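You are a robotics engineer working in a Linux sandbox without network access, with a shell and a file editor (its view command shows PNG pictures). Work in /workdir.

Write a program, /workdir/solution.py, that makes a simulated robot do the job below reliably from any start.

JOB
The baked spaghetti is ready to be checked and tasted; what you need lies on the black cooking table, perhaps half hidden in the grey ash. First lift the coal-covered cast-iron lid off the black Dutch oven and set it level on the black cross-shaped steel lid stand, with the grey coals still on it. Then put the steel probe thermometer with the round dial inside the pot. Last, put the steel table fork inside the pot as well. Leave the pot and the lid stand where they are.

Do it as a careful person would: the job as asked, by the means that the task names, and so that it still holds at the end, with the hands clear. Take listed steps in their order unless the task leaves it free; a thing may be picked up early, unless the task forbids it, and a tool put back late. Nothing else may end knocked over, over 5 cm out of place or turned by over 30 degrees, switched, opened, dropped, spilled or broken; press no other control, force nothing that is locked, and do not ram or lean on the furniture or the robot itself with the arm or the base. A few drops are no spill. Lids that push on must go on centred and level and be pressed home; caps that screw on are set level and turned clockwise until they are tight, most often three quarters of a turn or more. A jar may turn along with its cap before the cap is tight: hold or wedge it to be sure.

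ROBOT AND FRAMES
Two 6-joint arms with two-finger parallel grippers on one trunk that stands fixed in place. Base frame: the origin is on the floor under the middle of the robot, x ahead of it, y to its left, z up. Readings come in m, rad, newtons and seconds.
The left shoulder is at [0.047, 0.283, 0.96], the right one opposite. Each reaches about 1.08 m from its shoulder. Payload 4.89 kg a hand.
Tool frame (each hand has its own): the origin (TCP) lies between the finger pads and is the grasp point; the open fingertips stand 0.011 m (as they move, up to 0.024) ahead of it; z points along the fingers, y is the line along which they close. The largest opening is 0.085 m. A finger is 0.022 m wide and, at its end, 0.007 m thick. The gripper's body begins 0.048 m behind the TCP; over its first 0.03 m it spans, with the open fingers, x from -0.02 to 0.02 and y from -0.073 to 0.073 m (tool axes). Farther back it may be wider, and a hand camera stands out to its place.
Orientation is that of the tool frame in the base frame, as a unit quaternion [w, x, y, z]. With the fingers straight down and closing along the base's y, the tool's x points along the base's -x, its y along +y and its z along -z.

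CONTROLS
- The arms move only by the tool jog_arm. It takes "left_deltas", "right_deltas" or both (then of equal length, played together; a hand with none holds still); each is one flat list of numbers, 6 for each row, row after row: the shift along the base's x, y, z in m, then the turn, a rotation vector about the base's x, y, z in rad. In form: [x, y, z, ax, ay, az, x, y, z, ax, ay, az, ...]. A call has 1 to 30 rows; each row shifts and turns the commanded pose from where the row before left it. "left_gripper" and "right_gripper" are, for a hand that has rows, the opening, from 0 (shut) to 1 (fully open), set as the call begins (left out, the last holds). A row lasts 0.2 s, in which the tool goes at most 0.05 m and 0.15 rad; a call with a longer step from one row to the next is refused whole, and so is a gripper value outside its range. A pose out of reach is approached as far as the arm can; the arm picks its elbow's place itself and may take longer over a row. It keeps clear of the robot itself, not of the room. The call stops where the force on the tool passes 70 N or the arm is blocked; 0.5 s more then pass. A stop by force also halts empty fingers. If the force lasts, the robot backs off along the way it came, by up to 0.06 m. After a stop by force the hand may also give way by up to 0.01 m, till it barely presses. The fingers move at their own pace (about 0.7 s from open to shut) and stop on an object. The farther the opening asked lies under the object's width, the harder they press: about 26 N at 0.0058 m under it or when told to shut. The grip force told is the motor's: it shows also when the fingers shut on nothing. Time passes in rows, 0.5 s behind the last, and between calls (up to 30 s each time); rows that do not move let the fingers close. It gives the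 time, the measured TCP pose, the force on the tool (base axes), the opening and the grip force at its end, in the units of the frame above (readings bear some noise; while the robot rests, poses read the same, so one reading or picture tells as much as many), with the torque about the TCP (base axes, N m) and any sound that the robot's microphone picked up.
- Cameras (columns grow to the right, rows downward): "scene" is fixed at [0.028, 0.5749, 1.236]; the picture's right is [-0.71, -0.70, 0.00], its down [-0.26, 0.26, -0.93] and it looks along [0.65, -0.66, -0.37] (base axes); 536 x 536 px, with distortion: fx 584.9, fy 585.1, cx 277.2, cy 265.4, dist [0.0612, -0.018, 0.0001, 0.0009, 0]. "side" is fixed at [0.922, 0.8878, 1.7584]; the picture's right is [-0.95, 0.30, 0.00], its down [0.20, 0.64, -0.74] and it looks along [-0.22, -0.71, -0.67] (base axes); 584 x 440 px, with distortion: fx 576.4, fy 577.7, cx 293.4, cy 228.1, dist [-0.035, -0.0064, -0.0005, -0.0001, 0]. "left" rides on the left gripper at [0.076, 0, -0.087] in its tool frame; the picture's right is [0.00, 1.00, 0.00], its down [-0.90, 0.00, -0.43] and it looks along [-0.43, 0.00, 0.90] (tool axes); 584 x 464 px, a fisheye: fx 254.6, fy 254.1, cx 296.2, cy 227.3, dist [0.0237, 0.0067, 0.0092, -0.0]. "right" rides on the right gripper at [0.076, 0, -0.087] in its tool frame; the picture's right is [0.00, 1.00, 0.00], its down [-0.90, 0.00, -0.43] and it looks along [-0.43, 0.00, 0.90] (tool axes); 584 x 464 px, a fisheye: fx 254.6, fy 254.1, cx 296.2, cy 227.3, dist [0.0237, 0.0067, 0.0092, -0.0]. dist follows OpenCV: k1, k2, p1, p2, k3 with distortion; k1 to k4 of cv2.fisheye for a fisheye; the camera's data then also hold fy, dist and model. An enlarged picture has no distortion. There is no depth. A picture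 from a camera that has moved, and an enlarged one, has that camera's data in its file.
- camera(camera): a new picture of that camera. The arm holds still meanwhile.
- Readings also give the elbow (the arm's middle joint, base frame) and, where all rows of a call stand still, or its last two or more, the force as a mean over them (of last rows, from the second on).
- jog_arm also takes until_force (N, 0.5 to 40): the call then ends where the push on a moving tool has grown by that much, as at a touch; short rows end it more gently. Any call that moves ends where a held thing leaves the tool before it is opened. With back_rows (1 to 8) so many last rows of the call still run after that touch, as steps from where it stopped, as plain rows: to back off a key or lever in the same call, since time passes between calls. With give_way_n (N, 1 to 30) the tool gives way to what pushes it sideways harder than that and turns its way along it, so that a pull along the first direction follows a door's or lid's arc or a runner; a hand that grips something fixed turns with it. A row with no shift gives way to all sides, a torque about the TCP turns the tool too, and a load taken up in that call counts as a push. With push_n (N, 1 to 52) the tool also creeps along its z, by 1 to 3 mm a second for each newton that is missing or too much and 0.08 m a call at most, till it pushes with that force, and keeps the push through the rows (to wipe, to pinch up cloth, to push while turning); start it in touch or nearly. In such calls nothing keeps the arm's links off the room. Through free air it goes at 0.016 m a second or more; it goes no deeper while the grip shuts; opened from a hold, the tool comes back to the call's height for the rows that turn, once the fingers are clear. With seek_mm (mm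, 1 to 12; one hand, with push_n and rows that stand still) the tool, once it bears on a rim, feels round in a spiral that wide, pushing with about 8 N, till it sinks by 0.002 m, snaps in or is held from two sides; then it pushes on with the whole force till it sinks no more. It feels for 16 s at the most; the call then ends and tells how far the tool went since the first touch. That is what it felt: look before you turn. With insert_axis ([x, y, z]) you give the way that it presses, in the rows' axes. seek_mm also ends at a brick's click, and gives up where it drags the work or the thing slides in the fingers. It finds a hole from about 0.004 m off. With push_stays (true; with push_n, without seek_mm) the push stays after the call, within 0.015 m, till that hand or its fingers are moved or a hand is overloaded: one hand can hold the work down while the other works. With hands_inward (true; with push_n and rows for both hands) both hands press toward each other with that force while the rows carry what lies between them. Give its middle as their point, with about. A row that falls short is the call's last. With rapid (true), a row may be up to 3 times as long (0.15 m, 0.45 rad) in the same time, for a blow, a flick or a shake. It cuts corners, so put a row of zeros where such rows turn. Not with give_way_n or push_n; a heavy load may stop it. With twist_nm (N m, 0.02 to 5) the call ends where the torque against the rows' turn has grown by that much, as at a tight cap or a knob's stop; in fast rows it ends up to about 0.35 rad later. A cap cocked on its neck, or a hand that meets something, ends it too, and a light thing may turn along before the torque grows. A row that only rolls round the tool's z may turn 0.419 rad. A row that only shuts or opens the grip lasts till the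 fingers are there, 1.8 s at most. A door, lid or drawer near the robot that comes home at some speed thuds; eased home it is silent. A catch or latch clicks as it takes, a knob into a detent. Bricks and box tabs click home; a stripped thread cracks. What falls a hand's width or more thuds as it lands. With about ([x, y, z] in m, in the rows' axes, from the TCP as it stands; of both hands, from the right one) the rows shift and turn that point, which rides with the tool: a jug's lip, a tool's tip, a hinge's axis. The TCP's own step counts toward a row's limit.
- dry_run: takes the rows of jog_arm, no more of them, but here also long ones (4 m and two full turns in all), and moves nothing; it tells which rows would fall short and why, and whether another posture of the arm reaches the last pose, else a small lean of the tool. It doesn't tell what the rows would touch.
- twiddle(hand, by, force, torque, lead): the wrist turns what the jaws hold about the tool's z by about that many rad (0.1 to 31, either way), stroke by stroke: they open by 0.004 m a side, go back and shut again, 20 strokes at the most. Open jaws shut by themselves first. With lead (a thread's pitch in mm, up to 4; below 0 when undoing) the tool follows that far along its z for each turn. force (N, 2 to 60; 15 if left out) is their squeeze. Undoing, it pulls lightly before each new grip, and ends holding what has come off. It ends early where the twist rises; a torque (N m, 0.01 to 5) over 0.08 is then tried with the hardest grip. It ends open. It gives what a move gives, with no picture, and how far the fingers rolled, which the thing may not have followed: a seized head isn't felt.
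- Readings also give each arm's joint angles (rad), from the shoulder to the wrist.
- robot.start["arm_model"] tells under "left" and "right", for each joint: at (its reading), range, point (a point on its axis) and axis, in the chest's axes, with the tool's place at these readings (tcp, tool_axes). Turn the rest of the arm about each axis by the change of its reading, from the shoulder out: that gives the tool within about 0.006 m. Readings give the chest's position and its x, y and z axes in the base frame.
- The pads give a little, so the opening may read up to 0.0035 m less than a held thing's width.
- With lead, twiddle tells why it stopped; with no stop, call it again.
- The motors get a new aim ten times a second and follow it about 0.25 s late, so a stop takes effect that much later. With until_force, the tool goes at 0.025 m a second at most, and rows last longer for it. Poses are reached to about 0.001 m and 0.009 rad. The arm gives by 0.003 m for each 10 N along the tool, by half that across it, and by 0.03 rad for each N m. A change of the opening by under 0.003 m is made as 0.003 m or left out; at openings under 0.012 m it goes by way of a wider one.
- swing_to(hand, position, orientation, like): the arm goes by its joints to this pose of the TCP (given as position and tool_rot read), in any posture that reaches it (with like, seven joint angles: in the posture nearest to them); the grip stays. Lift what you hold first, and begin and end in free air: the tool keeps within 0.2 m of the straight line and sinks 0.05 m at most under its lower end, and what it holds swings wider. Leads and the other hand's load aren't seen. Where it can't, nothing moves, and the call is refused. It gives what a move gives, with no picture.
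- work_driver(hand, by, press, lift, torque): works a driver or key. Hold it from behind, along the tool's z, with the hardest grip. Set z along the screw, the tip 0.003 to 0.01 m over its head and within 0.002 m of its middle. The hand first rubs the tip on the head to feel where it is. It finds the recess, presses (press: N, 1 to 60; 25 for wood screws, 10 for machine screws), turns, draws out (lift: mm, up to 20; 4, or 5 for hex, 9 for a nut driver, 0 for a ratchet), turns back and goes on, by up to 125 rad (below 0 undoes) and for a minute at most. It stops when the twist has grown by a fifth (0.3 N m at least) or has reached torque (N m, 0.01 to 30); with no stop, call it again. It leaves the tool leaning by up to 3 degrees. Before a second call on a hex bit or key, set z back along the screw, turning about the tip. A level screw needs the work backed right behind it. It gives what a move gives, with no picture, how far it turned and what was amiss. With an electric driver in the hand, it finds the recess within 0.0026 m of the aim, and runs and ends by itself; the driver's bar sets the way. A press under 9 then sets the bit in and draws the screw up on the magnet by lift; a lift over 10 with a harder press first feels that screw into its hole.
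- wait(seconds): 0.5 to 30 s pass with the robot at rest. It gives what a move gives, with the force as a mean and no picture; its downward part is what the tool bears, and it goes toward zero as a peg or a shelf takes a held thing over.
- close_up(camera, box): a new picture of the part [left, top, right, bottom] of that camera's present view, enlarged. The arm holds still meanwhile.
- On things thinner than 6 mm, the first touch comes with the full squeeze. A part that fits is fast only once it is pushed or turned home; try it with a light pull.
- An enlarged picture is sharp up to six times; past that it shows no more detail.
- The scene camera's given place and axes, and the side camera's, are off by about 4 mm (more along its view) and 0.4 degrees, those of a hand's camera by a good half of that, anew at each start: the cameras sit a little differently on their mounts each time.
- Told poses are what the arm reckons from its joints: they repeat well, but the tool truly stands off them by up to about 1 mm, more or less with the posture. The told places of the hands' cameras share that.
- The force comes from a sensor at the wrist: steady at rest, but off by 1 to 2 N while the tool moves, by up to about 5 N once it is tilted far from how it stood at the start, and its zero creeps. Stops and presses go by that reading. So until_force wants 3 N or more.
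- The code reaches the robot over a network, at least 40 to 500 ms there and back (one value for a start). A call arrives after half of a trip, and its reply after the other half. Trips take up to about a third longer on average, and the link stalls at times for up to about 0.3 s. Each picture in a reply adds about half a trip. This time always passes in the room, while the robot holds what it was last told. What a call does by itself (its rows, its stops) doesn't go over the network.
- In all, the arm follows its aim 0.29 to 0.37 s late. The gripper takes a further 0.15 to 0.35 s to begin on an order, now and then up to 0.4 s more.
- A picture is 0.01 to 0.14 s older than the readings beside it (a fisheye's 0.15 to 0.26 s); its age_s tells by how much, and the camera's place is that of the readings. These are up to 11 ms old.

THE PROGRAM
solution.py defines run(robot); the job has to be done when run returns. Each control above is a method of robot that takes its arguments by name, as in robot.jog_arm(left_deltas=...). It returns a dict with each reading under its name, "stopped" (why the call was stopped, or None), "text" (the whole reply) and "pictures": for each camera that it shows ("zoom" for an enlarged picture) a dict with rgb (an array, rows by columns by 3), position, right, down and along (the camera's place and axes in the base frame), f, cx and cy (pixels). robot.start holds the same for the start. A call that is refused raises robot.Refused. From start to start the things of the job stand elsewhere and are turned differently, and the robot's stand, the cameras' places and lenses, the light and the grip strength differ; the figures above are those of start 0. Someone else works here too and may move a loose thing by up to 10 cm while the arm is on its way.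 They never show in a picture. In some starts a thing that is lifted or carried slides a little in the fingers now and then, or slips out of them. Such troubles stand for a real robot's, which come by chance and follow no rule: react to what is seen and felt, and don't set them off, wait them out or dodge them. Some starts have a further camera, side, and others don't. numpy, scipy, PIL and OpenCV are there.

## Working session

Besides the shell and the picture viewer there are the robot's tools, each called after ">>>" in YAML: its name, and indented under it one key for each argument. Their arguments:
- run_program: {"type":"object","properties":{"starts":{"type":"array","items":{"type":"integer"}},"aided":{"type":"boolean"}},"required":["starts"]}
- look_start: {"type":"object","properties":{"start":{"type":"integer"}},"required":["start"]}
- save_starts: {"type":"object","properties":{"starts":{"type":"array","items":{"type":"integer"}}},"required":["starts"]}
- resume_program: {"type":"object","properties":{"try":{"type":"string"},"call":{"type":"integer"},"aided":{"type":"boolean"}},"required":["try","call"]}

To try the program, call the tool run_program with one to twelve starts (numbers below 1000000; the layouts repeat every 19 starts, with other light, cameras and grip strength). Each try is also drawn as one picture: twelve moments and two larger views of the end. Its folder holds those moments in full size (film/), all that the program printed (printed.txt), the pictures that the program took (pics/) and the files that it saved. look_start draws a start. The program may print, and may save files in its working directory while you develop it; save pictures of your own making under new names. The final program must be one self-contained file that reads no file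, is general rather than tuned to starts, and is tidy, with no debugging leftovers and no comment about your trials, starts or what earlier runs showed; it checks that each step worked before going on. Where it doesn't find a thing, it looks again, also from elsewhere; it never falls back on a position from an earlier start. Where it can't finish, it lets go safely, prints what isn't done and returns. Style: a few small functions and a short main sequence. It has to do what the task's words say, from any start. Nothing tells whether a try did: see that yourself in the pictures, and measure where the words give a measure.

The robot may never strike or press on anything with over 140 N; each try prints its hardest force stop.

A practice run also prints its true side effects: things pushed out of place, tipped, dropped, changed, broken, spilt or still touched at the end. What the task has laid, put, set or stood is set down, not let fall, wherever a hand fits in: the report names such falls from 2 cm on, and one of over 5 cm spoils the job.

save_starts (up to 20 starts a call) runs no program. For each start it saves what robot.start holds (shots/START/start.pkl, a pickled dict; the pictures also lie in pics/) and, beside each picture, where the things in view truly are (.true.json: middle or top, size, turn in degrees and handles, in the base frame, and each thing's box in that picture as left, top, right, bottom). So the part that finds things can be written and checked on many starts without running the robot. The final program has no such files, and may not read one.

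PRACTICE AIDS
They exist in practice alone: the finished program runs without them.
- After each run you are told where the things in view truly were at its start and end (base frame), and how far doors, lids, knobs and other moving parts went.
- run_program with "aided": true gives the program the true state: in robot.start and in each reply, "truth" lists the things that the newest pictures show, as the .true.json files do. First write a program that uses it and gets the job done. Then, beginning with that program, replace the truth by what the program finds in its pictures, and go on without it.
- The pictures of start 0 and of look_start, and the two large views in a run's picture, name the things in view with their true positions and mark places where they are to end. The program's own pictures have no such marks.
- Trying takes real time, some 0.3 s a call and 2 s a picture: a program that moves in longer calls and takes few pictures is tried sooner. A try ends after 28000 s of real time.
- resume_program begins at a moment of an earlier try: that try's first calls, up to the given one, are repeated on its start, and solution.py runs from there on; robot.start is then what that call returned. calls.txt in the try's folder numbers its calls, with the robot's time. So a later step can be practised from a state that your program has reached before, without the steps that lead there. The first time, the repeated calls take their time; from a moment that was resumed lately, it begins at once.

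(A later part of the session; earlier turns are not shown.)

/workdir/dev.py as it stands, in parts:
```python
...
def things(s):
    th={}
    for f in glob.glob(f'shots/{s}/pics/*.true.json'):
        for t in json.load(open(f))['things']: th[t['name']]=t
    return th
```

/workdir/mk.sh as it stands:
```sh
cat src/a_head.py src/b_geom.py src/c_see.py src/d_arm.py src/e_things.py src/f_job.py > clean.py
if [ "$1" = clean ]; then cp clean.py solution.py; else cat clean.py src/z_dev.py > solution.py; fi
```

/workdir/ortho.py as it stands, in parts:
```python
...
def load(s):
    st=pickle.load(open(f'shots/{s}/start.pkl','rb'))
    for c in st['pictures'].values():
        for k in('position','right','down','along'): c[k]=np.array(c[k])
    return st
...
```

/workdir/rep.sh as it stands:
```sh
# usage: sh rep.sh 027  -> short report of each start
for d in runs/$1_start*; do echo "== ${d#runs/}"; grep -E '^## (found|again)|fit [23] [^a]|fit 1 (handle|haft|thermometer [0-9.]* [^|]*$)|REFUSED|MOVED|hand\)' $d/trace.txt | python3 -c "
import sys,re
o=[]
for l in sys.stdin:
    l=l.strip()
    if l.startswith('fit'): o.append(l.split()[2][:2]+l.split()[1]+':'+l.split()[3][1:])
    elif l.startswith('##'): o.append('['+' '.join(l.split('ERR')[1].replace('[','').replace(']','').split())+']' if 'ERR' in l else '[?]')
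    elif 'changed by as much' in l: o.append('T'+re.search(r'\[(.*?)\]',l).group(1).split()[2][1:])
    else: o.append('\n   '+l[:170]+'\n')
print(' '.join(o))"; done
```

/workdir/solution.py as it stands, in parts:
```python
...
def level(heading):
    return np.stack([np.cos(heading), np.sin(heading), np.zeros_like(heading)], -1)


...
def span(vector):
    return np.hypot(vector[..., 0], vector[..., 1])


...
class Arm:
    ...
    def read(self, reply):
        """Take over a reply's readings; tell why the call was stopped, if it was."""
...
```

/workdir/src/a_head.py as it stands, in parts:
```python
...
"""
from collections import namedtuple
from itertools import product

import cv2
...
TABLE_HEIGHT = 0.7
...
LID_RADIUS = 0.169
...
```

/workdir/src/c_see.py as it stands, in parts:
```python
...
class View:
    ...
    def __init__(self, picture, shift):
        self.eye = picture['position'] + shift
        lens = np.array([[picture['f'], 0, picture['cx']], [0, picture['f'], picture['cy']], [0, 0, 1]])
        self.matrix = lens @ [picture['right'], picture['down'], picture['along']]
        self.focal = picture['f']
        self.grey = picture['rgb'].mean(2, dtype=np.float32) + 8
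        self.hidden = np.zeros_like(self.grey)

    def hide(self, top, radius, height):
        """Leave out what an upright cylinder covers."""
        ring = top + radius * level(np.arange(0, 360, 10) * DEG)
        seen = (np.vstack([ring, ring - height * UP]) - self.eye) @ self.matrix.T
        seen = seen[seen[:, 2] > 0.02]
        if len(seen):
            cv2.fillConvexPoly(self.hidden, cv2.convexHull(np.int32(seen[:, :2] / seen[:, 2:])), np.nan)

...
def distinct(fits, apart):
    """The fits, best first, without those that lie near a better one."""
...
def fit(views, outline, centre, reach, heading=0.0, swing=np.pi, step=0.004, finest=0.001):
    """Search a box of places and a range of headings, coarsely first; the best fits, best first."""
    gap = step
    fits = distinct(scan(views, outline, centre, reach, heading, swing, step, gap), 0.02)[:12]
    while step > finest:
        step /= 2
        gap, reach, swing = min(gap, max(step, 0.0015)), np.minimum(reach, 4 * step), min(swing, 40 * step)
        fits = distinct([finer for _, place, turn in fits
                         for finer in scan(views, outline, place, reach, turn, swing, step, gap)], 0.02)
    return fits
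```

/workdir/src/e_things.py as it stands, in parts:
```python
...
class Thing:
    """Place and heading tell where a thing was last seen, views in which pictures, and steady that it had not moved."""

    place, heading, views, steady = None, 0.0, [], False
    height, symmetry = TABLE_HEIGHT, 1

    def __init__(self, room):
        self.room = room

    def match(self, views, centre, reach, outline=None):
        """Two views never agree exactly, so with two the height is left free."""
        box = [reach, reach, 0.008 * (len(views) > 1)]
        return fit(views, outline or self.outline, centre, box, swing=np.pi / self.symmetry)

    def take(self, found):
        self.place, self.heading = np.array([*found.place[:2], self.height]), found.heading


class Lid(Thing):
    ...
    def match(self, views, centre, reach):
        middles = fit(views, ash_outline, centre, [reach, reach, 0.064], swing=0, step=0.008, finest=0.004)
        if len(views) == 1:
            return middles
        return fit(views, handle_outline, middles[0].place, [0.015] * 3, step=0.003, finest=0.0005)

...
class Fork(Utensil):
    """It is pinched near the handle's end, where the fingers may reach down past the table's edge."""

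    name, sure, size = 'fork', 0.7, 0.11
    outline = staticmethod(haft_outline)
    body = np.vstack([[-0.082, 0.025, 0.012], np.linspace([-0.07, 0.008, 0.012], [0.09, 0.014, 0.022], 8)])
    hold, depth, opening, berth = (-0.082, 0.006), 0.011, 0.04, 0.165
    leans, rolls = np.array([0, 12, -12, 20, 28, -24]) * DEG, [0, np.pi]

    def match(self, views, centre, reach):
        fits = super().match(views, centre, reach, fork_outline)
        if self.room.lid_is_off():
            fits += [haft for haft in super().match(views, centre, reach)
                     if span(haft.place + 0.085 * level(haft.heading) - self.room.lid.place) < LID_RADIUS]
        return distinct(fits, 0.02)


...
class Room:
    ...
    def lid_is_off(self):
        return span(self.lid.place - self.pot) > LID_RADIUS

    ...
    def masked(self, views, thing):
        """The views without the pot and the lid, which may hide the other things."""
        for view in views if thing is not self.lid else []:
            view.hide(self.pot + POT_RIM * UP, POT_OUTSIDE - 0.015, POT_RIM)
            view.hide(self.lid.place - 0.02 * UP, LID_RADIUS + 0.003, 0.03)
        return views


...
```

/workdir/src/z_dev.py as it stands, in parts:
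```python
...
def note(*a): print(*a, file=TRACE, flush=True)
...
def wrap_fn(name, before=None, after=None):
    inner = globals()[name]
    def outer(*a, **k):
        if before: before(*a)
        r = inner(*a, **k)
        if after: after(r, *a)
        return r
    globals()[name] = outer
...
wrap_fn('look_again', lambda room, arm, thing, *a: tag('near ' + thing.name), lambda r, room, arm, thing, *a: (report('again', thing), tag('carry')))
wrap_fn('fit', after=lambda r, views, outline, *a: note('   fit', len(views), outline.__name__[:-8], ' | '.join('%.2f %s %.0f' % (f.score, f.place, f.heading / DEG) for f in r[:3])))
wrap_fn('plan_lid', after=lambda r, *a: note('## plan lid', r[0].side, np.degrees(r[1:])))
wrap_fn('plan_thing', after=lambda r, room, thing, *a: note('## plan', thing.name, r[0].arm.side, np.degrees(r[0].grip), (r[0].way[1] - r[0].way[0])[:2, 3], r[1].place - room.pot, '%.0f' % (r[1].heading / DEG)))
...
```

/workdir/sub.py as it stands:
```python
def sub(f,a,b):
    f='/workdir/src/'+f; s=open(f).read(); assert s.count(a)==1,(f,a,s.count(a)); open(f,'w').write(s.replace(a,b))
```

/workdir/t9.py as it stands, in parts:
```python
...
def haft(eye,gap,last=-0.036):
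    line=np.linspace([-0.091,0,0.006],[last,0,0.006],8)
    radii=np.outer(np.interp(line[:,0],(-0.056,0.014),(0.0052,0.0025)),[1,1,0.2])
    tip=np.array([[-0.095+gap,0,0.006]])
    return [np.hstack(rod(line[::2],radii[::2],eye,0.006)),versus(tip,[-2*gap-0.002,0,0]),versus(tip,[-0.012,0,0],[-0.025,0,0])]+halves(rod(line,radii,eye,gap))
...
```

```bash
cd /workdir && cp -r src old/src4 && python3 - <<'E'
from sub import sub
sub('a_head.py','from collections import namedtuple\n','from collections import namedtuple\nfrom copy import copy\n')
sub('c_see.py','''        self.hidden = np.zeros_like(self.grey)

''','''        self.hidden = np.zeros_like(self.grey)

    def without_darkest(self, percent):
        """A copy in which that share of the picture is evened out, so that shades of black make no edges."""
        view = copy(self)
        view.grey, view.hidden = np.maximum(self.grey, np.percentile(self.grey, percent)), self.hidden.copy()
        return view

''')
sub('e_things.py','''    height, symmetry = TABLE_HEIGHT, 1
''','''    height, symmetry, darkest = TABLE_HEIGHT, 1, 0
''')
sub('e_things.py',"name, sure, size = 'fork', 0.7, 0.11","name, sure, size, darkest = 'fork', 0.66, 0.11, 40")
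sub('e_things.py','''        fits = super().match(views, centre, reach, fork_outline)
        if self.room.lid_is_off():
            fits += [haft for haft in super().match(views, centre, reach)
                     if span(haft.place + 0.085 * level(haft.heading) - self.room.lid.place) < LID_RADIUS]
        return distinct(fits, 0.02)
''','''        """The handle alone will do where it points under the lid. Flat steel may shine in one view only."""
        fits = [(fork_outline, found) for found in super().match(views, centre, reach, fork_outline)[:4]]
        if self.room.lid_is_off():
            fits += [(haft_outline, found) for found in super().match(views, centre, reach)[:4]
                     if span(found.place + 0.085 * level(found.heading) - self.room.lid.place) < LID_RADIUS]
        if len(views) == 1:
            return distinct([found for _, found in fits], 0.02)
        return distinct([found._replace(score=best_single_view(views, outline, found)) for outline, found in fits], 0.02)
''')
sub('e_things.py','''        """The views without the pot and the lid, which may hide the other things."""
        for view in views if thing is not self.lid else []:
''','''        """The views as they suit a thing; for the others, without the pot and the lid, which may hide them."""
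        views = [view.without_darkest(thing.darkest) for view in views]
        for view in views if thing is not self.lid else []:
''')
sub('c_see.py','''    return fits
''','''    return fits


def best_single_view(views, outline, found):
    """The score of a fit in the view that shows it best."""
    box = [0.004, 0.004, 0]
    return max(fit([view], outline, found.place, box, found.heading, 0.04, 0.001, 0.0005)[0].score for view in views)
''')
sub('z_dev.py',"wrap_fn('fit', after=lambda r, views, outline, *a: note(","wrap_fn('fit', after=lambda r, views, outline, *a: None if len(a) > 1 and np.array_equal(a[1], [.004, .004, 0]) else note(")
sub('z_dev.py',"wrap_fn('plan_lid',","wrap_fn('best_single_view', after=lambda r, v, o, f: note('      single', o.__name__[:-8], '%.2f -> %.2f' % (f.score, r), f.place))\nwrap_fn('plan_lid',")
E
sh mk.sh && python3 -c "import ast;ast.parse(open('solution.py').read())"
```

```text
(no output)
```

>>> run_program:
  starts: [97,112,113,114,115,116,117,118,119,120,121,122]
  aided: true

```text
start 97: the program ran to its end; ended at 303 s after 117 calls; force stops 0; side effects: none; picture: runs/033_start97/film.png
truly, at the start (base frame, m): dutch oven lid middle [0.831, -0.273, 0.863], turned 180.0 degrees; lid stand top top [0.87, 0.21, 0.737], turned -135.0 degrees; probe thermometer middle [0.67, -0.021, 0.714], turned -90.0 degrees; dutch oven middle [0.832, -0.271, 0.777], turned 180.0 degrees; fork middle [0.71, 0.255, 0.71], turned 0.0 degrees; ashed coal middle [0.704, -0.256, 0.856], turned -61.0 degrees; ashed coal middle [0.719, -0.203, 0.858], turned 155.0 degrees; ashed coal middle [0.709, -0.311, 0.862], turned 76.0 degrees; ashed coal middle [0.762, -0.169, 0.86], turned -105.0 degrees; ashed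 coal middle [0.76, -0.269, 0.861], turned -77.0 degrees; ashed coal middle [0.743, -0.363, 0.86], turned -3.0 degrees; ashed coal middle [0.794, -0.23, 0.858], turned -93.0 degrees; ashed coal middle [0.786, -0.326, 0.861], turned 34.0 degrees; ashed coal middle [0.816, -0.181, 0.859], turned -139.0 degrees; ashed coal middle [0.8, -0.395, 0.857], turned -118.0 degrees; ashed coal middle [0.861, -0.214, 0.86], turned 65.0 degrees
truly, at the end (base frame, m): dutch oven lid middle [0.86, 0.212, 0.761], turned 120.0 degrees; lid stand top top [0.87, 0.21, 0.737], turned -135.0 degrees; probe thermometer middle [0.801, -0.328, 0.804], turned -16.0 degrees; dutch oven middle [0.832, -0.271, 0.777], turned 180.0 degrees; fork middle [0.852, -0.249, 0.804], turned -30.0 degrees
truly, parts that move: thermometer needle turns from -83 (shut) to 186 (open) degrees: -0.6 at the start, -0.6 to 26.9 on the way, 26.5 at the end; wire bail turns from 0 (shut) to 90 (open) degrees: -0 at the start, -0 to -0 on the way, -0 at the end
Done: lid on its stand
Done: thermometer in the pot
Done: fork in the pot

start 112: the program ran to its end; ended at 308 s after 116 calls; force stops 0; side effects: none; picture: runs/033_start112/film.png
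truly, at the start (base frame, m): dutch oven lid middle [0.685, -0.325, 0.863], turned 175.0 degrees; lid stand top top [0.72, 0.21, 0.737], turned -135.0 degrees; probe thermometer middle [0.52, -0.021, 0.714], turned -90.0 degrees; dutch oven middle [0.686, -0.323, 0.777], turned 175.0 degrees; fork middle [0.56, 0.255, 0.71], turned 0.0 degrees; ashed coal middle [0.56, -0.296, 0.856], turned -67.0 degrees; ashed coal middle [0.58, -0.245, 0.858], turned 149.0 degrees; ashed coal middle [0.56, -0.352, 0.862], turned 71.0 degrees; ashed coal middle [0.615, -0.314, 0.861], turned -82.0 degrees; ashed coal middle [0.626, -0.215, 0.86], turned -110.0 degrees; ashed coal middle [0.652, -0.279, 0.858], turned -98.0 degrees; ashed coal middle [0.589, -0.406, 0.86], turned -8.0 degrees; ashed coal middle [0.636, -0.373, 0.861], turned 29.0 degrees; ashed coal middle [0.678, -0.231, 0.859], turned -145.0 degrees; ashed coal middle [0.721, -0.269, 0.86], turned 60.0 degrees; ashed coal middle [0.643, -0.443, 0.857], turned -124.0 degrees
truly, at the end (base frame, m): dutch oven lid middle [0.706, 0.206, 0.761], turned 175.0 degrees; lid stand top top [0.72, 0.21, 0.737], turned -135.0 degrees; probe thermometer middle [0.688, -0.414, 0.81], turned -175.0 degrees; dutch oven middle [0.686, -0.323, 0.777], turned 175.0 degrees; fork middle [0.701, -0.297, 0.806], turned -15.0 degrees
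truly, parts that move: thermometer needle turns from -83 (shut) to 186 (open) degrees: -0.6 at the start, -0.6 to 27 on the way, 27 at the end; wire bail turns from 0 (shut) to 90 (open) degrees: -0 at the start, -0 to -0 on the way, -0 at the end
Done: lid on its stand
Done: thermometer in the pot
Done: fork in the pot

start 113: the program ran to its end; ended at 298 s after 116 calls; force stops 0; side effects: none; picture: runs/033_start113/film.png
truly, at the start (base frame, m): dutch oven lid middle [0.725, -0.325, 0.863], turned 179.0 degrees; lid stand top top [0.77, 0.21, 0.737], turned -135.0 degrees; probe thermometer middle [0.57, -0.021, 0.714], turned -90.0 degrees; dutch oven middle [0.726, -0.323, 0.777], turned 179.0 degrees; fork middle [0.61, 0.255, 0.71], turned 0.0 degrees; ashed coal middle [0.598, -0.307, 0.856], turned -62.0 degrees; ashed coal middle [0.603, -0.362, 0.862], turned 76.0 degrees; ashed coal middle [0.613, -0.254, 0.858], turned 154.0 degrees; ashed coal middle [0.654, -0.32, 0.861], turned -77.0 degrees; ashed coal middle [0.657, -0.22, 0.86], turned -106.0 degrees; ashed coal middle [0.689, -0.282, 0.858], turned -93.0 degrees; ashed coal middle [0.637, -0.414, 0.86], turned -3.0 degrees; ashed coal middle [0.68, -0.378, 0.861], turned 34.0 degrees; ashed coal middle [0.711, -0.232, 0.859], turned -140.0 degrees; ashed coal middle [0.756, -0.266, 0.86], turned 65.0 degrees; ashed coal middle [0.694, -0.447, 0.857], turned -119.0 degrees
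truly, at the end (base frame, m): dutch oven lid middle [0.755, 0.207, 0.761], turned 180.0 degrees; lid stand top top [0.77, 0.21, 0.737], turned -135.0 degrees; probe thermometer middle [0.723, -0.381, 0.806], turned -166.0 degrees; dutch oven middle [0.726, -0.323, 0.777], turned 179.0 degrees; fork middle [0.744, -0.295, 0.806], turned -1.0 degrees
truly, parts that move: thermometer needle turns from -83 (shut) to 186 (open) degrees: -0.6 at the start, -0.6 to 26.9 on the way, 26.9 at the end; wire bail turns from 0 (shut) to 90 (open) degrees: -0 at the start, -0 to -0 on the way, -0 at the end
Done: lid on its stand
Done: thermometer in the pot
Done: fork in the pot

start 114: the program ran to its end; ended at 311 s after 120 calls; force stops 0; side effects: none; picture: runs/033_start114/film.png
truly, at the start (base frame, m): dutch oven lid middle [0.78, -0.179, 0.863], turned 91.0 degrees; lid stand top top [0.77, 0.16, 0.737], turned -135.0 degrees; probe thermometer middle [0.57, -0.071, 0.714], turned -90.0 degrees; dutch oven middle [0.782, -0.18, 0.777], turned 91.0 degrees; fork middle [0.61, 0.205, 0.71], turned 0.0 degrees; ashed coal middle [0.65, -0.204, 0.857], turned -106.0 degrees; ashed coal middle [0.689, -0.27, 0.857], turned 163.0 degrees; ashed coal middle [0.696, -0.214, 0.861], turned -76.0 degrees; ashed coal middle [0.657, -0.152, 0.857], turned 153.0 degrees; ashed coal middle [0.738, -0.301, 0.86], turned -164.0 degrees; ashed coal middle [0.746, -0.225, 0.858], turned 38.0 degrees; wire bail middle [0.687, -0.18, 0.835], turned to -0.0 degrees (shut 0.0, open 90.0); ashed coal middle [0.726, -0.136, 0.861], turned -54.0 degrees; ashed coal middle [0.688, -0.094, 0.86], turned -92.0 degrees; ashed coal middle [0.789, -0.256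, 0.86], turned -74.0 degrees; ashed coal middle [0.797, -0.307, 0.857], turned 120.0 degrees
truly, at the end (base frame, m): dutch oven lid middle [0.756, 0.163, 0.761], turned -153.0 degrees; lid stand top top [0.77, 0.16, 0.737], turned -135.0 degrees; probe thermometer middle [0.782, -0.231, 0.802], turned -167.0 degrees; dutch oven middle [0.782, -0.18, 0.777], turned 91.0 degrees; fork middle [0.8, -0.148, 0.804], turned 0.0 degrees
truly, parts that move: wire bail turns from 0 (shut) to 90 (open) degrees: -0 at the start, -0 to -0 on the way, -0 at the end; thermometer needle turns from -83 (shut) to 186 (open) degrees: -0.6 at the start, -0.6 to 26.8 on the way, 26.8 at the end
Done: lid on its stand
Done: thermometer in the pot
Done: fork in the pot

start 115: the program ran to its end; ended at 327 s after 127 calls; force stops 0; side effects: none; picture: runs/033_start115/film.png
truly, at the start (base frame, m): dutch oven lid middle [0.649, -0.236, 0.863], turned -177.0 degrees; lid stand top top [0.72, 0.26, 0.737], turned -135.0 degrees; probe thermometer middle [0.52, 0.029, 0.714], turned -90.0 degrees; dutch oven middle [0.65, -0.234, 0.777], turned -177.0 degrees; fork middle [0.561, 0.305, 0.71], turned 0.0 degrees; ashed coal middle [0.578, -0.236, 0.861], turned -74.0 degrees; ashed coal middle [0.607, -0.291, 0.861], turned 37.0 degrees; ashed coal middle [0.61, -0.195, 0.858], turned -90.0 degrees; ashed coal middle [0.529, -0.281, 0.862], turned 79.0 degrees; ashed coal middle [0.676, -0.176, 0.86], turned 68.0 degrees; ashed coal middle [0.522, -0.226, 0.856], turned -58.0 degrees; ashed coal middle [0.629, -0.145, 0.859], turned -136.0 degrees; ashed coal middle [0.533, -0.172, 0.858], turned 158.0 degrees; ashed coal middle [0.566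, -0.331, 0.86], turned 0.0 degrees; ashed coal middle [0.696, -0.269, 0.858], turned 129.0 degrees; ashed coal middle [0.575, -0.135, 0.86], turned -102.0 degrees
truly, at the end (base frame, m): dutch oven lid middle [0.705, 0.253, 0.761], turned -178.0 degrees; lid stand top top [0.72, 0.26, 0.737], turned -135.0 degrees; probe thermometer middle [0.649, -0.298, 0.805], turned -166.0 degrees; dutch oven middle [0.65, -0.234, 0.777], turned -177.0 degrees; fork middle [0.668, -0.206, 0.806], turned 1.0 degrees
truly, parts that move: thermometer needle turns from -83 (shut) to 186 (open) degrees: -0.6 at the start, -0.6 to 26.7 on the way, 26.7 at the end; wire bail turns from 0 (shut) to 90 (open) degrees: -0 at the start, -0 to -0 on the way, -0 at the end
Done: lid on its stand
Done: thermometer in the pot
Done: fork in the pot

start 116: the program ran to its end; ended at 326 s after 117 calls; force stops 0; side effects: none; picture: runs/033_start116/film.png
truly, at the start (base frame, m): dutch oven lid middle [0.831, -0.273, 0.863], turned 180.0 degrees; lid stand top top [0.87, 0.21, 0.737], turned -135.0 degrees; probe thermometer middle [0.67, -0.021, 0.714], turned -90.0 degrees; dutch oven middle [0.832, -0.271, 0.777], turned 180.0 degrees; fork middle [0.71, 0.255, 0.71], turned 0.0 degrees; ashed coal middle [0.704, -0.256, 0.856], turned -61.0 degrees; ashed coal middle [0.719, -0.203, 0.858], turned 155.0 degrees; ashed coal middle [0.709, -0.311, 0.862], turned 76.0 degrees; ashed coal middle [0.762, -0.169, 0.86], turned -105.0 degrees; ashed coal middle [0.76, -0.269, 0.861], turned -77.0 degrees; ashed coal middle [0.794, -0.23, 0.858], turned -93.0 degrees; ashed coal middle [0.743, -0.363, 0.86], turned -3.0 degrees; ashed coal middle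 [0.786, -0.326, 0.861], turned 34.0 degrees; ashed coal middle [0.816, -0.181, 0.859], turned -139.0 degrees; ashed coal middle [0.861, -0.214, 0.86], turned 65.0 degrees; ashed coal middle [0.858, -0.147, 0.858], turned -31.0 degrees
truly, at the end (base frame, m): dutch oven lid middle [0.859, 0.212, 0.761], turned 120.0 degrees; lid stand top top [0.87, 0.21, 0.737], turned -135.0 degrees; probe thermometer middle [0.8, -0.329, 0.803], turned -15.0 degrees; dutch oven middle [0.832, -0.271, 0.777], turned 180.0 degrees; fork middle [0.852, -0.247, 0.805], turned -31.0 degrees
truly, parts that move: thermometer needle turns from -83 (shut) to 186 (open) degrees: -0.6 at the start, -0.6 to 26.8 on the way, 26.3 at the end; wire bail turns from 0 (shut) to 90 (open) degrees: -0 at the start, -0 to -0 on the way, -0 at the end
Done: lid on its stand
Done: thermometer in the pot
Done: fork in the pot

start 117: the program ran to its end; ended at 295 s after 118 calls; force stops 0; side effects: none; picture: runs/033_start117/film.png
truly, at the start (base frame, m): dutch oven lid middle [0.736, -0.304, 0.865], turned 94.0 degrees; lid stand top top [0.72, 0.11, 0.737], turned -135.0 degrees; probe thermometer middle [0.52, -0.121, 0.714], turned -90.0 degrees; dutch oven middle [0.737, -0.305, 0.777], turned 94.0 degrees; fork middle [0.56, 0.155, 0.71], turned 0.0 degrees; ashed coal middle [0.606, -0.336, 0.858], turned -103.0 degrees; ashed coal middle [0.654, -0.343, 0.862], turned -73.0 degrees; ashed coal middle [0.651, -0.399, 0.858], turned 166.0 degrees; ashed coal middle [0.612, -0.283, 0.858], turned 155.0 degrees; ashed coal middle [0.704, -0.352, 0.86], turned 41.0 degrees; ashed coal middle [0.701, -0.428, 0.861], turned -161.0 degrees; ashed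 coal middle [0.68, -0.264, 0.863], turned -51.0 degrees; wire bail middle [0.641, -0.31, 0.835], turned to -0.0 degrees (shut 0.0, open 90.0); ashed coal middle [0.64, -0.224, 0.861], turned -89.0 degrees; ashed coal middle [0.749, -0.381, 0.862], turned -71.0 degrees; ashed coal middle [0.76, -0.431, 0.859], turned 122.0 degrees
truly, at the end (base frame, m): dutch oven lid middle [0.706, 0.112, 0.761], turned -155.0 degrees; lid stand top top [0.72, 0.11, 0.737], turned -135.0 degrees; probe thermometer middle [0.739, -0.365, 0.807], turned -167.0 degrees; dutch oven middle [0.737, -0.305, 0.777], turned 94.0 degrees; fork middle [0.756, -0.275, 0.804], turned 0.0 degrees
truly, parts that move: wire bail turns from 0 (shut) to 90 (open) degrees: -0 at the start, -0 to -0 on the way, -0 at the end; thermometer needle turns from -83 (shut) to 186 (open) degrees: -0.6 at the start, -0.6 to 26.8 on the way, 26.8 at the end
Done: lid on its stand
Done: thermometer in the pot
Done: fork in the pot

start 118: the program ran to its end; ended at 311 s after 120 calls; force stops 0; side effects: none; picture: runs/033_start118/film.png
truly, at the start (base frame, m): dutch oven lid middle [0.886, -0.323, 0.865], turned 93.0 degrees; lid stand top top [0.87, 0.16, 0.737], turned -135.0 degrees; probe thermometer middle [0.67, -0.071, 0.714], turned -90.0 degrees; dutch oven middle [0.887, -0.324, 0.777], turned 93.0 degrees; fork middle [0.71, 0.205, 0.71], turned 0.0 degrees; ashed coal middle [0.762, -0.301, 0.858], turned 157.0 degrees; ashed coal middle [0.792, -0.241, 0.861], turned -90.0 degrees; ashed coal middle [0.755, -0.353, 0.858], turned -104.0 degrees; ashed coal middle [0.841, -0.204, 0.863], turned -10.0 degrees; ashed coal middle [0.831, -0.282,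 0.863], turned -53.0 degrees; wire bail middle [0.792, -0.327, 0.835], turned to -0.0 degrees (shut 0.0, open 90.0); ashed coal middle [0.804, -0.361, 0.862], turned -72.0 degrees; ashed coal middle [0.799, -0.416, 0.857], turned 164.0 degrees; ashed coal middle [0.886, -0.252, 0.863], turned -163.0 degrees
truly, at the end (base frame, m): dutch oven lid middle [0.858, 0.162, 0.761], turned 119.0 degrees; lid stand top top [0.87, 0.16, 0.737], turned -135.0 degrees; probe thermometer middle [0.918, -0.271, 0.806], turned -48.0 degrees; dutch oven middle [0.887, -0.324, 0.777], turned 93.0 degrees; fork middle [0.908, -0.357, 0.806], turned -15.0 degrees
truly, parts that move: wire bail turns from 0 (shut) to 90 (open) degrees: -0 at the start, -0 to -0 on the way, -0 at the end; thermometer needle turns from -83 (shut) to 186 (open) degrees: -0.6 at the start, -0.6 to -0.6 on the way, -0.6 at the end
Done: lid on its stand
Done: thermometer in the pot
Done: fork in the pot

start 119: the program ran to its end; ended at 319 s after 116 calls; force stops 0; side effects: none; picture: runs/033_start119/film.png
truly, at the start (base frame, m): dutch oven lid middle [0.748, -0.274, 0.863], turned 2.0 degrees; lid stand top top [0.82, 0.21, 0.737], turned -135.0 degrees; probe thermometer middle [0.62, -0.021, 0.714], turned -90.0 degrees; dutch oven middle [0.747, -0.275, 0.777], turned 2.0 degrees; fork middle [0.66, 0.255, 0.71], turned 0.0 degrees; ashed coal middle [0.626, -0.233, 0.86], turned 107.0 degrees; ashed coal middle [0.62, -0.292, 0.857], turned 30.0 degrees; ashed coal middle [0.671, -0.283, 0.86], turned -163.0 degrees; ashed coal middle [0.656, -0.183, 0.857], turned 73.0 degrees; ashed coal middle [0.632, -0.342, 0.862], turned 93.0 degrees; ashed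 coal middle [0.701, -0.24, 0.858], turned -52.0 degrees; ashed coal middle [0.712, -0.19, 0.861], turned -165.0 degrees; ashed coal middle [0.72, -0.333, 0.86], turned -112.0 degrees; ashed coal middle [0.673, -0.375, 0.856], turned -18.0 degrees; ashed coal middle [0.721, -0.144, 0.857], turned 165.0 degrees; ashed coal middle [0.79, -0.219, 0.861], turned -143.0 degrees
truly, at the end (base frame, m): dutch oven lid middle [0.808, 0.206, 0.761], turned 1.0 degrees; lid stand top top [0.82, 0.21, 0.737], turned -135.0 degrees; probe thermometer middle [0.747, -0.364, 0.806], turned -167.0 degrees; dutch oven middle [0.747, -0.275, 0.777], turned 2.0 degrees; fork middle [0.768, -0.244, 0.804], turned -15.0 degrees
truly, parts that move: wire bail turns from 0 (shut) to 90 (open) degrees: -0 at the start, -0 to -0 on the way, -0 at the end; thermometer needle turns from -83 (shut) to 186 (open) degrees: -0.6 at the start, -0.6 to 26.9 on the way, 26.9 at the end
Done: lid on its stand
Done: thermometer in the pot
Done: fork in the pot

start 120: the program ran to its end; ended at 355 s after 119 calls; force stops 0; side effects: none; picture: runs/033_start120/film.png
truly, at the start (base frame, m): dutch oven lid middle [0.82, -0.371, 0.863], turned -180.0 degrees; lid stand top top [0.87, 0.16, 0.737], turned -135.0 degrees; probe thermometer middle [0.67, -0.071, 0.714], turned -90.0 degrees; dutch oven middle [0.821, -0.369, 0.777], turned -180.0 degrees; fork middle [0.71, 0.205, 0.71], turned 0.0 degrees; ashed coal middle [0.708, -0.301, 0.858], turned 155.0 degrees; ashed coal middle [0.693, -0.355, 0.856], turned -61.0 degrees; ashed coal middle [0.698, -0.41, 0.862], turned 77.0 degrees; ashed coal middle [0.751, -0.267, 0.86], turned -105.0 degrees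; ashed coal middle [0.749, -0.367, 0.861], turned -76.0 degrees; ashed coal middle [0.783, -0.329, 0.858], turned -92.0 degrees; ashed coal middle [0.733, -0.461, 0.86], turned -3.0 degrees; ashed coal middle [0.805, -0.279, 0.859], turned -139.0 degrees; ashed coal middle [0.776, -0.424, 0.861], turned 35.0 degrees; ashed coal middle [0.846, -0.245, 0.858], turned -30.0 degrees; ashed coal middle [0.85, -0.312, 0.86], turned 66.0 degrees
truly, at the end (base frame, m): dutch oven lid middle [0.859, 0.161, 0.761], turned 120.0 degrees; lid stand top top [0.87, 0.16, 0.737], turned -135.0 degrees; probe thermometer middle [0.82, -0.449, 0.801], turned -163.0 degrees; dutch oven middle [0.821, -0.369, 0.777], turned -180.0 degrees; fork middle [0.855, -0.355, 0.807], turned -15.0 degrees
truly, parts that move: thermometer needle turns from -83 (shut) to 186 (open) degrees: -0.6 at the start, -0.6 to -0.6 on the way, -0.6 at the end; wire bail turns from 0 (shut) to 90 (open) degrees: -0 at the start, -0 to -0 on the way, -0 at the end
Done: lid on its stand
Done: thermometer in the pot
Done: fork in the pot

start 121: the program ran to its end; ended at 298 s after 117 calls; force stops 0; side effects: none; picture: runs/033_start121/film.png
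truly, at the start (base frame, m): dutch oven lid middle [0.756, -0.357, 0.863], turned -92.0 degrees; lid stand top top [0.82, 0.16, 0.737], turned -135.0 degrees; probe thermometer middle [0.62, -0.071, 0.714], turned -90.0 degrees; dutch oven middle [0.755, -0.356, 0.777], turned -92.0 degrees; fork middle [0.66, 0.205, 0.71], turned 0.0 degrees; ashed coal middle [0.632, -0.327, 0.858], turned 58.0 degrees; ashed coal middle [0.66, -0.276, 0.856], turned -112.0 degrees; ashed coal middle [0.695, -0.238, 0.862], turned 0.0 degrees; ashed coal middle [0.664, -0.37, 0.859], turned -51.0 degrees; ashed coal middle [0.699, -0.325, 0.86], turned 154.0 degrees; ashed coal middle [0.65, -0.424, 0.86], turned -17.0 degrees; ashed coal middle [0.746, -0.229, 0.857], turned -63.0 degrees; ashed coal middle [0.752, -0.28, 0.86], turned 103.0 degrees; ashed coal middle [0.713, -0.393, 0.858], turned -4.0 degrees; ashed coal middle [0.805, -0.238, 0.86], turned 13.0 degrees; ashed coal middle [0.684, -0.467, 0.858], turned -117.0 degrees
truly, at the end (base frame, m): dutch oven lid middle [0.812, 0.16, 0.761], turned -61.0 degrees; lid stand top top [0.82, 0.16, 0.737], turned -135.0 degrees; probe thermometer middle [0.753, -0.408, 0.8], turned -161.0 degrees; dutch oven middle [0.755, -0.356, 0.777], turned -92.0 degrees; fork middle [0.776, -0.328, 0.805], turned 0.0 degrees
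truly, parts that move: thermometer needle turns from -83 (shut) to 186 (open) degrees: -0.6 at the start, -0.6 to -0.6 on the way, -0.6 at the end; wire bail turns from 0 (shut) to 90 (open) degrees: -0 at the start, -0 to -0 on the way, -0 at the end
Done: lid on its stand
Done: thermometer in the pot
Done: fork in the pot

start 122: the program ran to its end; ended at 285 s after 115 calls; force stops 0; side effects: none; picture: runs/033_start122/film.png
truly, at the start (base frame, m): dutch oven lid middle [0.888, -0.44, 0.863], turned -10.0 degrees; lid stand top top [0.93, -0.059, 0.737], turned -38.0 degrees; probe thermometer middle [0.72, -0.171, 0.714], turned -90.0 degrees; dutch oven middle [0.887, -0.441, 0.777], turned -10.0 degrees; fork middle [0.76, 0.105, 0.71], turned 0.0 degrees; ashed coal middle [0.76, -0.432, 0.857], turned 18.0 degrees; ashed coal middle [0.777, -0.375, 0.86], turned 95.0 degrees; ashed coal middle [0.761, -0.483, 0.862], turned 82.0 degrees; ashed coal middle [0.811, -0.433, 0.86], turned -175.0 degrees; ashed coal middle [0.817, -0.332, 0.857], turned 61.0 degrees; ashed coal middle [0.795, -0.524, 0.856], turned -30.0 degrees; ashed coal middle [0.85, -0.397, 0.858], turned -63.0 degrees; ashed coal middle [0.87, -0.35, 0.861], turned -177.0 degrees; ashed coal middle [0.849, -0.492, 0.86], turned -124.0 degrees; ashed coal middle [0.889, -0.307, 0.857], turned 153.0 degrees; ashed coal middle [0.841, -0.559, 0.858], turned 140.0 degrees
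truly, at the end (base frame, m): dutch oven lid middle [0.918, -0.053, 0.761], turned 5.0 degrees; lid stand top top [0.93, -0.059, 0.737], turned -37.0 degrees; probe thermometer middle [0.886, -0.504, 0.803], turned -153.0 degrees; dutch oven middle [0.887, -0.441, 0.777], turned -10.0 degrees; fork middle [0.903, -0.41, 0.804], turned 1.0 degrees
truly, parts that move: wire bail turns from 0 (shut) to 90 (open) degrees: -0 at the start, -0 to -0 on the way, -0 at the end; thermometer needle turns from -83 (shut) to 186 (open) degrees: -0.6 at the start, -0.6 to -0.6 on the way, -0.6 at the end
Done: lid on its stand
Done: thermometer in the pot
Done: fork in the pot
```

```bash
cd /workdir && sh rep.sh 033 | cut -c1-420; grep -h single runs/033_start*/trace.txt | awk '{print $2,$3,$5}' | sort -k3 -n -r | awk 'NR<=20{printf "%s | ",$0}'; ls runs/033_start120 runs/033_start120/film; ls runs/033_start120/pics | tail -4
```

```text
== 033_start112
ha2:.68 [-0.6 -1.7 0.8 -1.0] th2:.92 [1. -2. 0. -0.5] fo2:.76 [3. 0. 0. 0.0] st2:.76 [0. 1. 0. 0.0] ha1:.70 ha3:.57 [1.4 -1.2 -1.2 0.2] T.902 ha2:.83 [1. -0.7 -1. 0.3] th1:.89 [0. 0. 0. -0.5] T.85 ha1:.90 [1. 3. 0. 2.3] T.812
== 033_start113
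ha2:.84 [-1.1 0.5 -1.6 0.6] th2:.96 [-1. 1. 0. -0.5] fo2:.74 [-0. 0. 0. 0.0] st2:.83 [-3. 1. 0. 0.0] ha1:.64 ha3:.72 [-0.6 1. -1. 0.6] T.901 ha2:.79 [-0.6 1.1 4.9 -0.8] th1:.92 [1. -1. 0. -0.5] T.847 ha1:.85 [-3. 4. 0. 3.4] T.813
== 033_start114
ha2:.74 [1.9 -1.6 -6.2 1.0] th2:.96 [1. 1. 0. -0.5] fo2:.70 [2. 0. 0. 0.0] st2:.80 [-1. 1. 0. 0.0] ha1:.85 ha3:.72 [0.9 -0.1 -2. 0.4] T.896 ha2:.85 [0.1 -0.1 -2.8 -0.8] th1:.91 [0. -1. 0. 0.6] T.849 ha1:.87 [-1. 0. 0. 1.1] T.811
== 033_start115
ha2:.72 [-0. -2.9 -0.4 -0.5] th2:.43 th2:.89 [-3. -2. 0. -0.5] fo2:.58 fo2:.46 [-2. -3. 0. 0.0] st2:.81 [-3. -3. 0. -1.1] ha1:.64 ha3:.62 [0.5 -2.4 -2.5 -0.5] T.902 ha2:.80 [-3.1 -4. -3. -0.3] [1. -3. 0. -0.5] T.847 ha1:.82 [-2. 1. 0. 2.3] T.813
== 033_start116
ha2:.80 [0.4 0. 0.8 0.1] th2:.96 [1. 1. 0. -0.5] fo2:.75 [0. 0. 0. 0.0] st2:.81 [-1. 1. 0. -1.1] ha1:.84 ha3:.75 [0.4 0. -0.2 0.1] T.895 ha2:.79 [0.5 -0.2 1. 0.3] th1:.90 [1. -1. 0. -0.5] T.845 ha1:.90 [-3. 2. 0. 2.3] T.812
== 033_start117
ha2:.72 [2.3 -2. -10.4 0.1] th2:.96 [2. -0. 0. -0.5] fo2:.72 [1. -1. 0. 0.0] st2:.74 [0. 0. 0. 0.0] ha1:.85 ha3:.58 [1.8 -2.5 -3. 0.1] T.897 ha2:.88 [-0.2 -0.9 -1.1 -0.1] th1:.90 [-1. 1. 0. 0.6] T.855 ha1:.90 [-1. 2. 0. 2.3] T.813
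== 033_start118
ha2:.77 [-0.3 -0.5 -6. 0.7] th2:.95 [-1. 1. 0. -0.5] fo2:.71 [-1. -1. 0. 0.0] st2:.80 [-3. 0. 0. 0.0] ha1:.84 ha3:.72 [-0.3 -0.5 -4.5 0.7] T.895 ha2:.81 [-1.2 -1.6 2.6 -0.4] th1:.90 [1. 2. 0. -0.5] T.849 ha1:.39 ha1:.89 [-5. 0. 0. 0.0] T.816
== 033_start119
ha2:.79 [-0.7 -0.1 -6. -0.3] th2:.96 [-0. 1. 0. -0.5] fo2:.73 [-0. -1. 0. 0.0] st2:.83 [-1. 0. 0. -1.1] ha1:.85 ha3:.72 [-0.7 -0.1 -2.5 -0.3] T.901 ha2:.80 [-0. -0.4 -2.5 0.3] th1:.91 [-1. 1. 0. 0.6] T.846 ha1:.91 [-1. 1. 0. 1.1] T.817
== 033_start120
ha2:.86 [0.1 0.1 0.8 -0.1] th2:.96 [-0. -0. 0. 0.6] fo2:.68 [0. -1. 0. 0.0] st2:.81 [-2. 0. 0. 0.0] ha1:.88 ha3:.80 [0.1 0.1 -0.2 -0.1] T.896 ha2:.80 [-0.5 -2.1 1.4 -0.1] th1:.90 [1. -1. 0. -0.5] T.843 ha1:.28 ha1:.90 [-6. 1. 0. 0.0] T.814
== 033_start121
ha2:.74 [1.5 -1. -8.6 0.0] th2:.96 [1. -2. 0. -0.5] fo2:.69 [1. 0. 0. 0.0] st2:.80 [1. -1. 0. 0.0] ha1:.61 ha3:.61 [0.5 -1. -1.5 0.6] T.896 ha2:.86 [0.5 0.5 -4.5 -0.0] th1:.91 [1. -2. 0. -0.5] T.843 ha1:.90 [-2. 2. 0. 2.3] T.815
== 033_start122
ha2:.86 [0.1 2. 0.7 0.1] th2:.96 [0. 2. 0. -0.5] fo2:.73 [1. 0. 0. 0.0] st2:.74 [-0. 3. 0. -0.1] ha1:.67 ha3:.69 [0.1 1.5 -0.8 0.1] T.898 ha2:.82 [-0.9 2.4 -0.9 0.2] th1:.91 [1. 0. 0. -0.5] T.847 ha1:.90 [2. 2. 0. 1.1] T.813
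== 033_start97
ha2:.74 [0. -1.9 -2.1 -0.4] th2:.96 [2. 0. 0. -0.5] fo2:.62 [0. 0. 0. 0.0] st2:.82 [0. 1. 0. 0.0] ha1:.79 ha3:.68 [0. -1.9 -1. -0.4] T.894 ha2:.80 [1.3 1.3 -5.8 -0.1] th1:.90 [-0. 0. 0. 0.6] T.846 ha1:.86 [-4. 4. 0. 3.4] T.814
fork 0.72 0.79 | fork 0.73 0.78 | fork 0.76 0.77 | fork 0.73 0.75 | fork 0.71 0.75 | fork 0.70 0.75 | fork 0.75 0.74 | fork 0.74 0.74 | fork 0.69 0.72 | fork 0.68 0.72 | fork 0.62 0.69 | fork 0.58 0.66 | fork 0.41 0.51 | fork 0.50 0.46 | fork 0.44 0.46 | fork 0.49 0.45 | fork 0.49 0.45 | fork 0.45 0.45 | fork 0.49 0.44 | fork 0.48 0.44 | runs/033_start120:
calls.txt
film
film.png
log.pkl
pics
printed.txt
solution.py
trace.txt

runs/033_start120/film:
00_0s.png
01_18s.png
02_45s.png
03_66s.png
04_84s.png
05_108s.png
06_141s.png
07_168s.png
08_205s.png
09_246s.png
10_310s.png
11_355s.png
130_zoom.json
130_zoom.png
153_zoom.json
153_zoom.png
```

View /workdir/runs/033_start120/film.png

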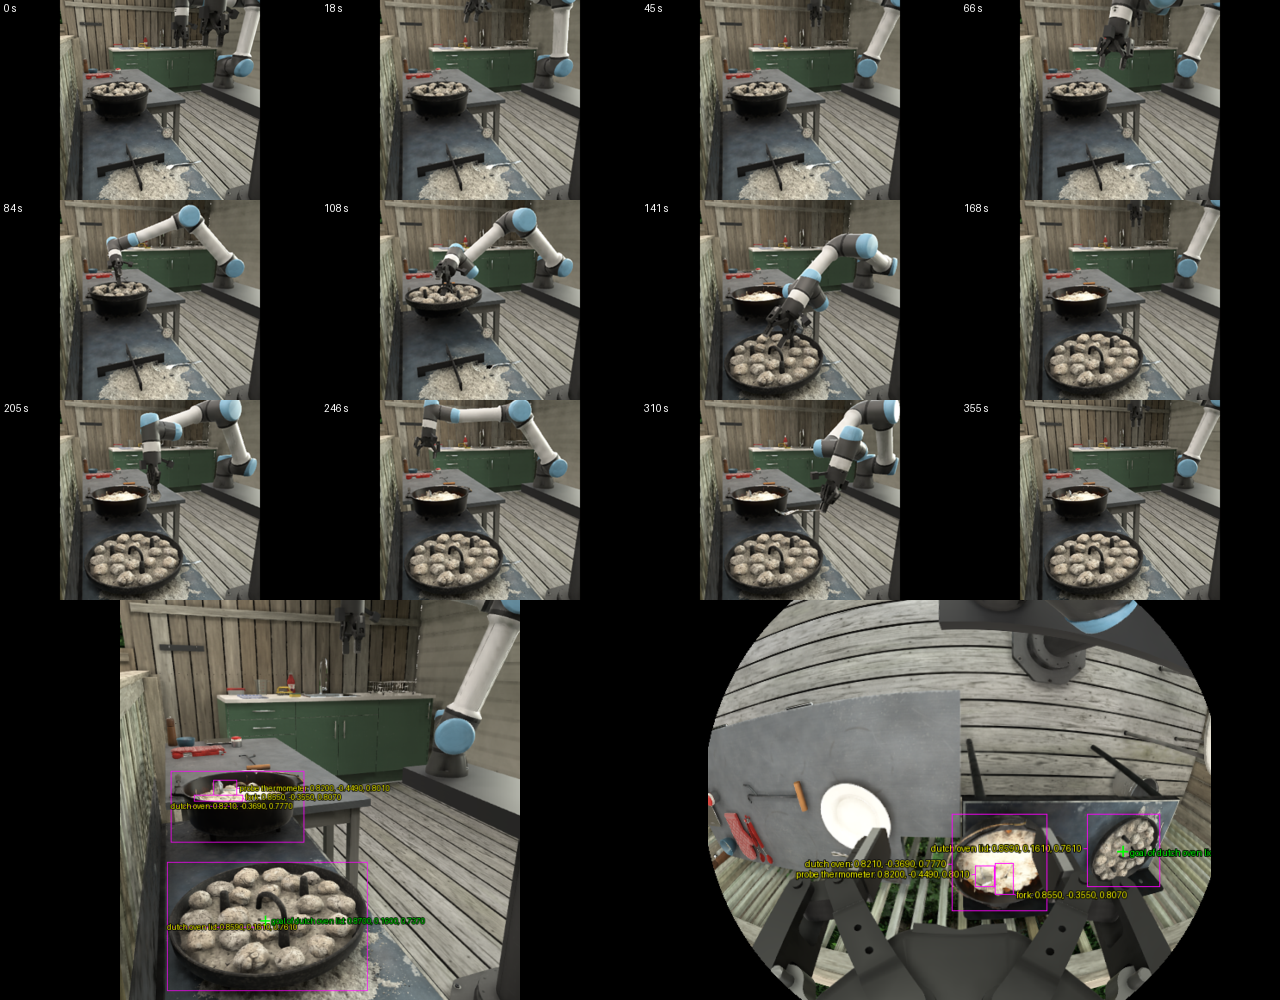

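```bash
cd /workdir && cat > t21.py <<'E'
import pickle,cv2,sys,numpy as np
ims=[]
for d in sys.argv[1:]:
    L=pickle.load(open(f'runs/{d}/log.pkl','rb'))
    tag,c,T=L[-1]; im=cv2.imdecode(c['rgb'],1); im=cv2.resize(im,(420,420))
    t=[t for t in T if t['name']=='probe thermometer'][0]; print(d,tag,{k:t[k] for k in t if k in('centre','yaw','tilt','size')})
    cv2.putText(im,d,(5,20),0,.6,(0,255,255),2); ims.append(im)
cv2.imwrite('v.png',np.vstack([np.hstack(ims[i:i+3]) for i in range(0,len(ims),3)])[:,:,::-1].copy()[:,:,::1])
E
python3 t21.py 033_start118 033_start120 033_start121 033_start112 033_start113 033_start97
```

```text
033_start118 laid fork {'centre': [0.918, -0.271, 0.806], 'size': [0.138, 0.06, 0.052], 'yaw': -48.0, 'tilt': 19}
033_start120 laid fork {'centre': [0.82, -0.449, 0.801], 'size': [0.138, 0.06, 0.052], 'yaw': -163.0, 'tilt': 18}
033_start121 laid fork {'centre': [0.753, -0.408, 0.8], 'size': [0.138, 0.06, 0.052], 'yaw': -161.0, 'tilt': 37}
033_start112 laid fork {'centre': [0.688, -0.414, 0.81], 'size': [0.138, 0.06, 0.052], 'yaw': -175.0, 'tilt': 36}
033_start113 laid fork {'centre': [0.723, -0.381, 0.806], 'size': [0.138, 0.06, 0.052], 'yaw': -166.0, 'tilt': 12}
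033_start97 laid fork {'centre': [0.801, -0.328, 0.804], 'size': [0.138, 0.06, 0.052], 'yaw': -16.0, 'tilt': 12}
```

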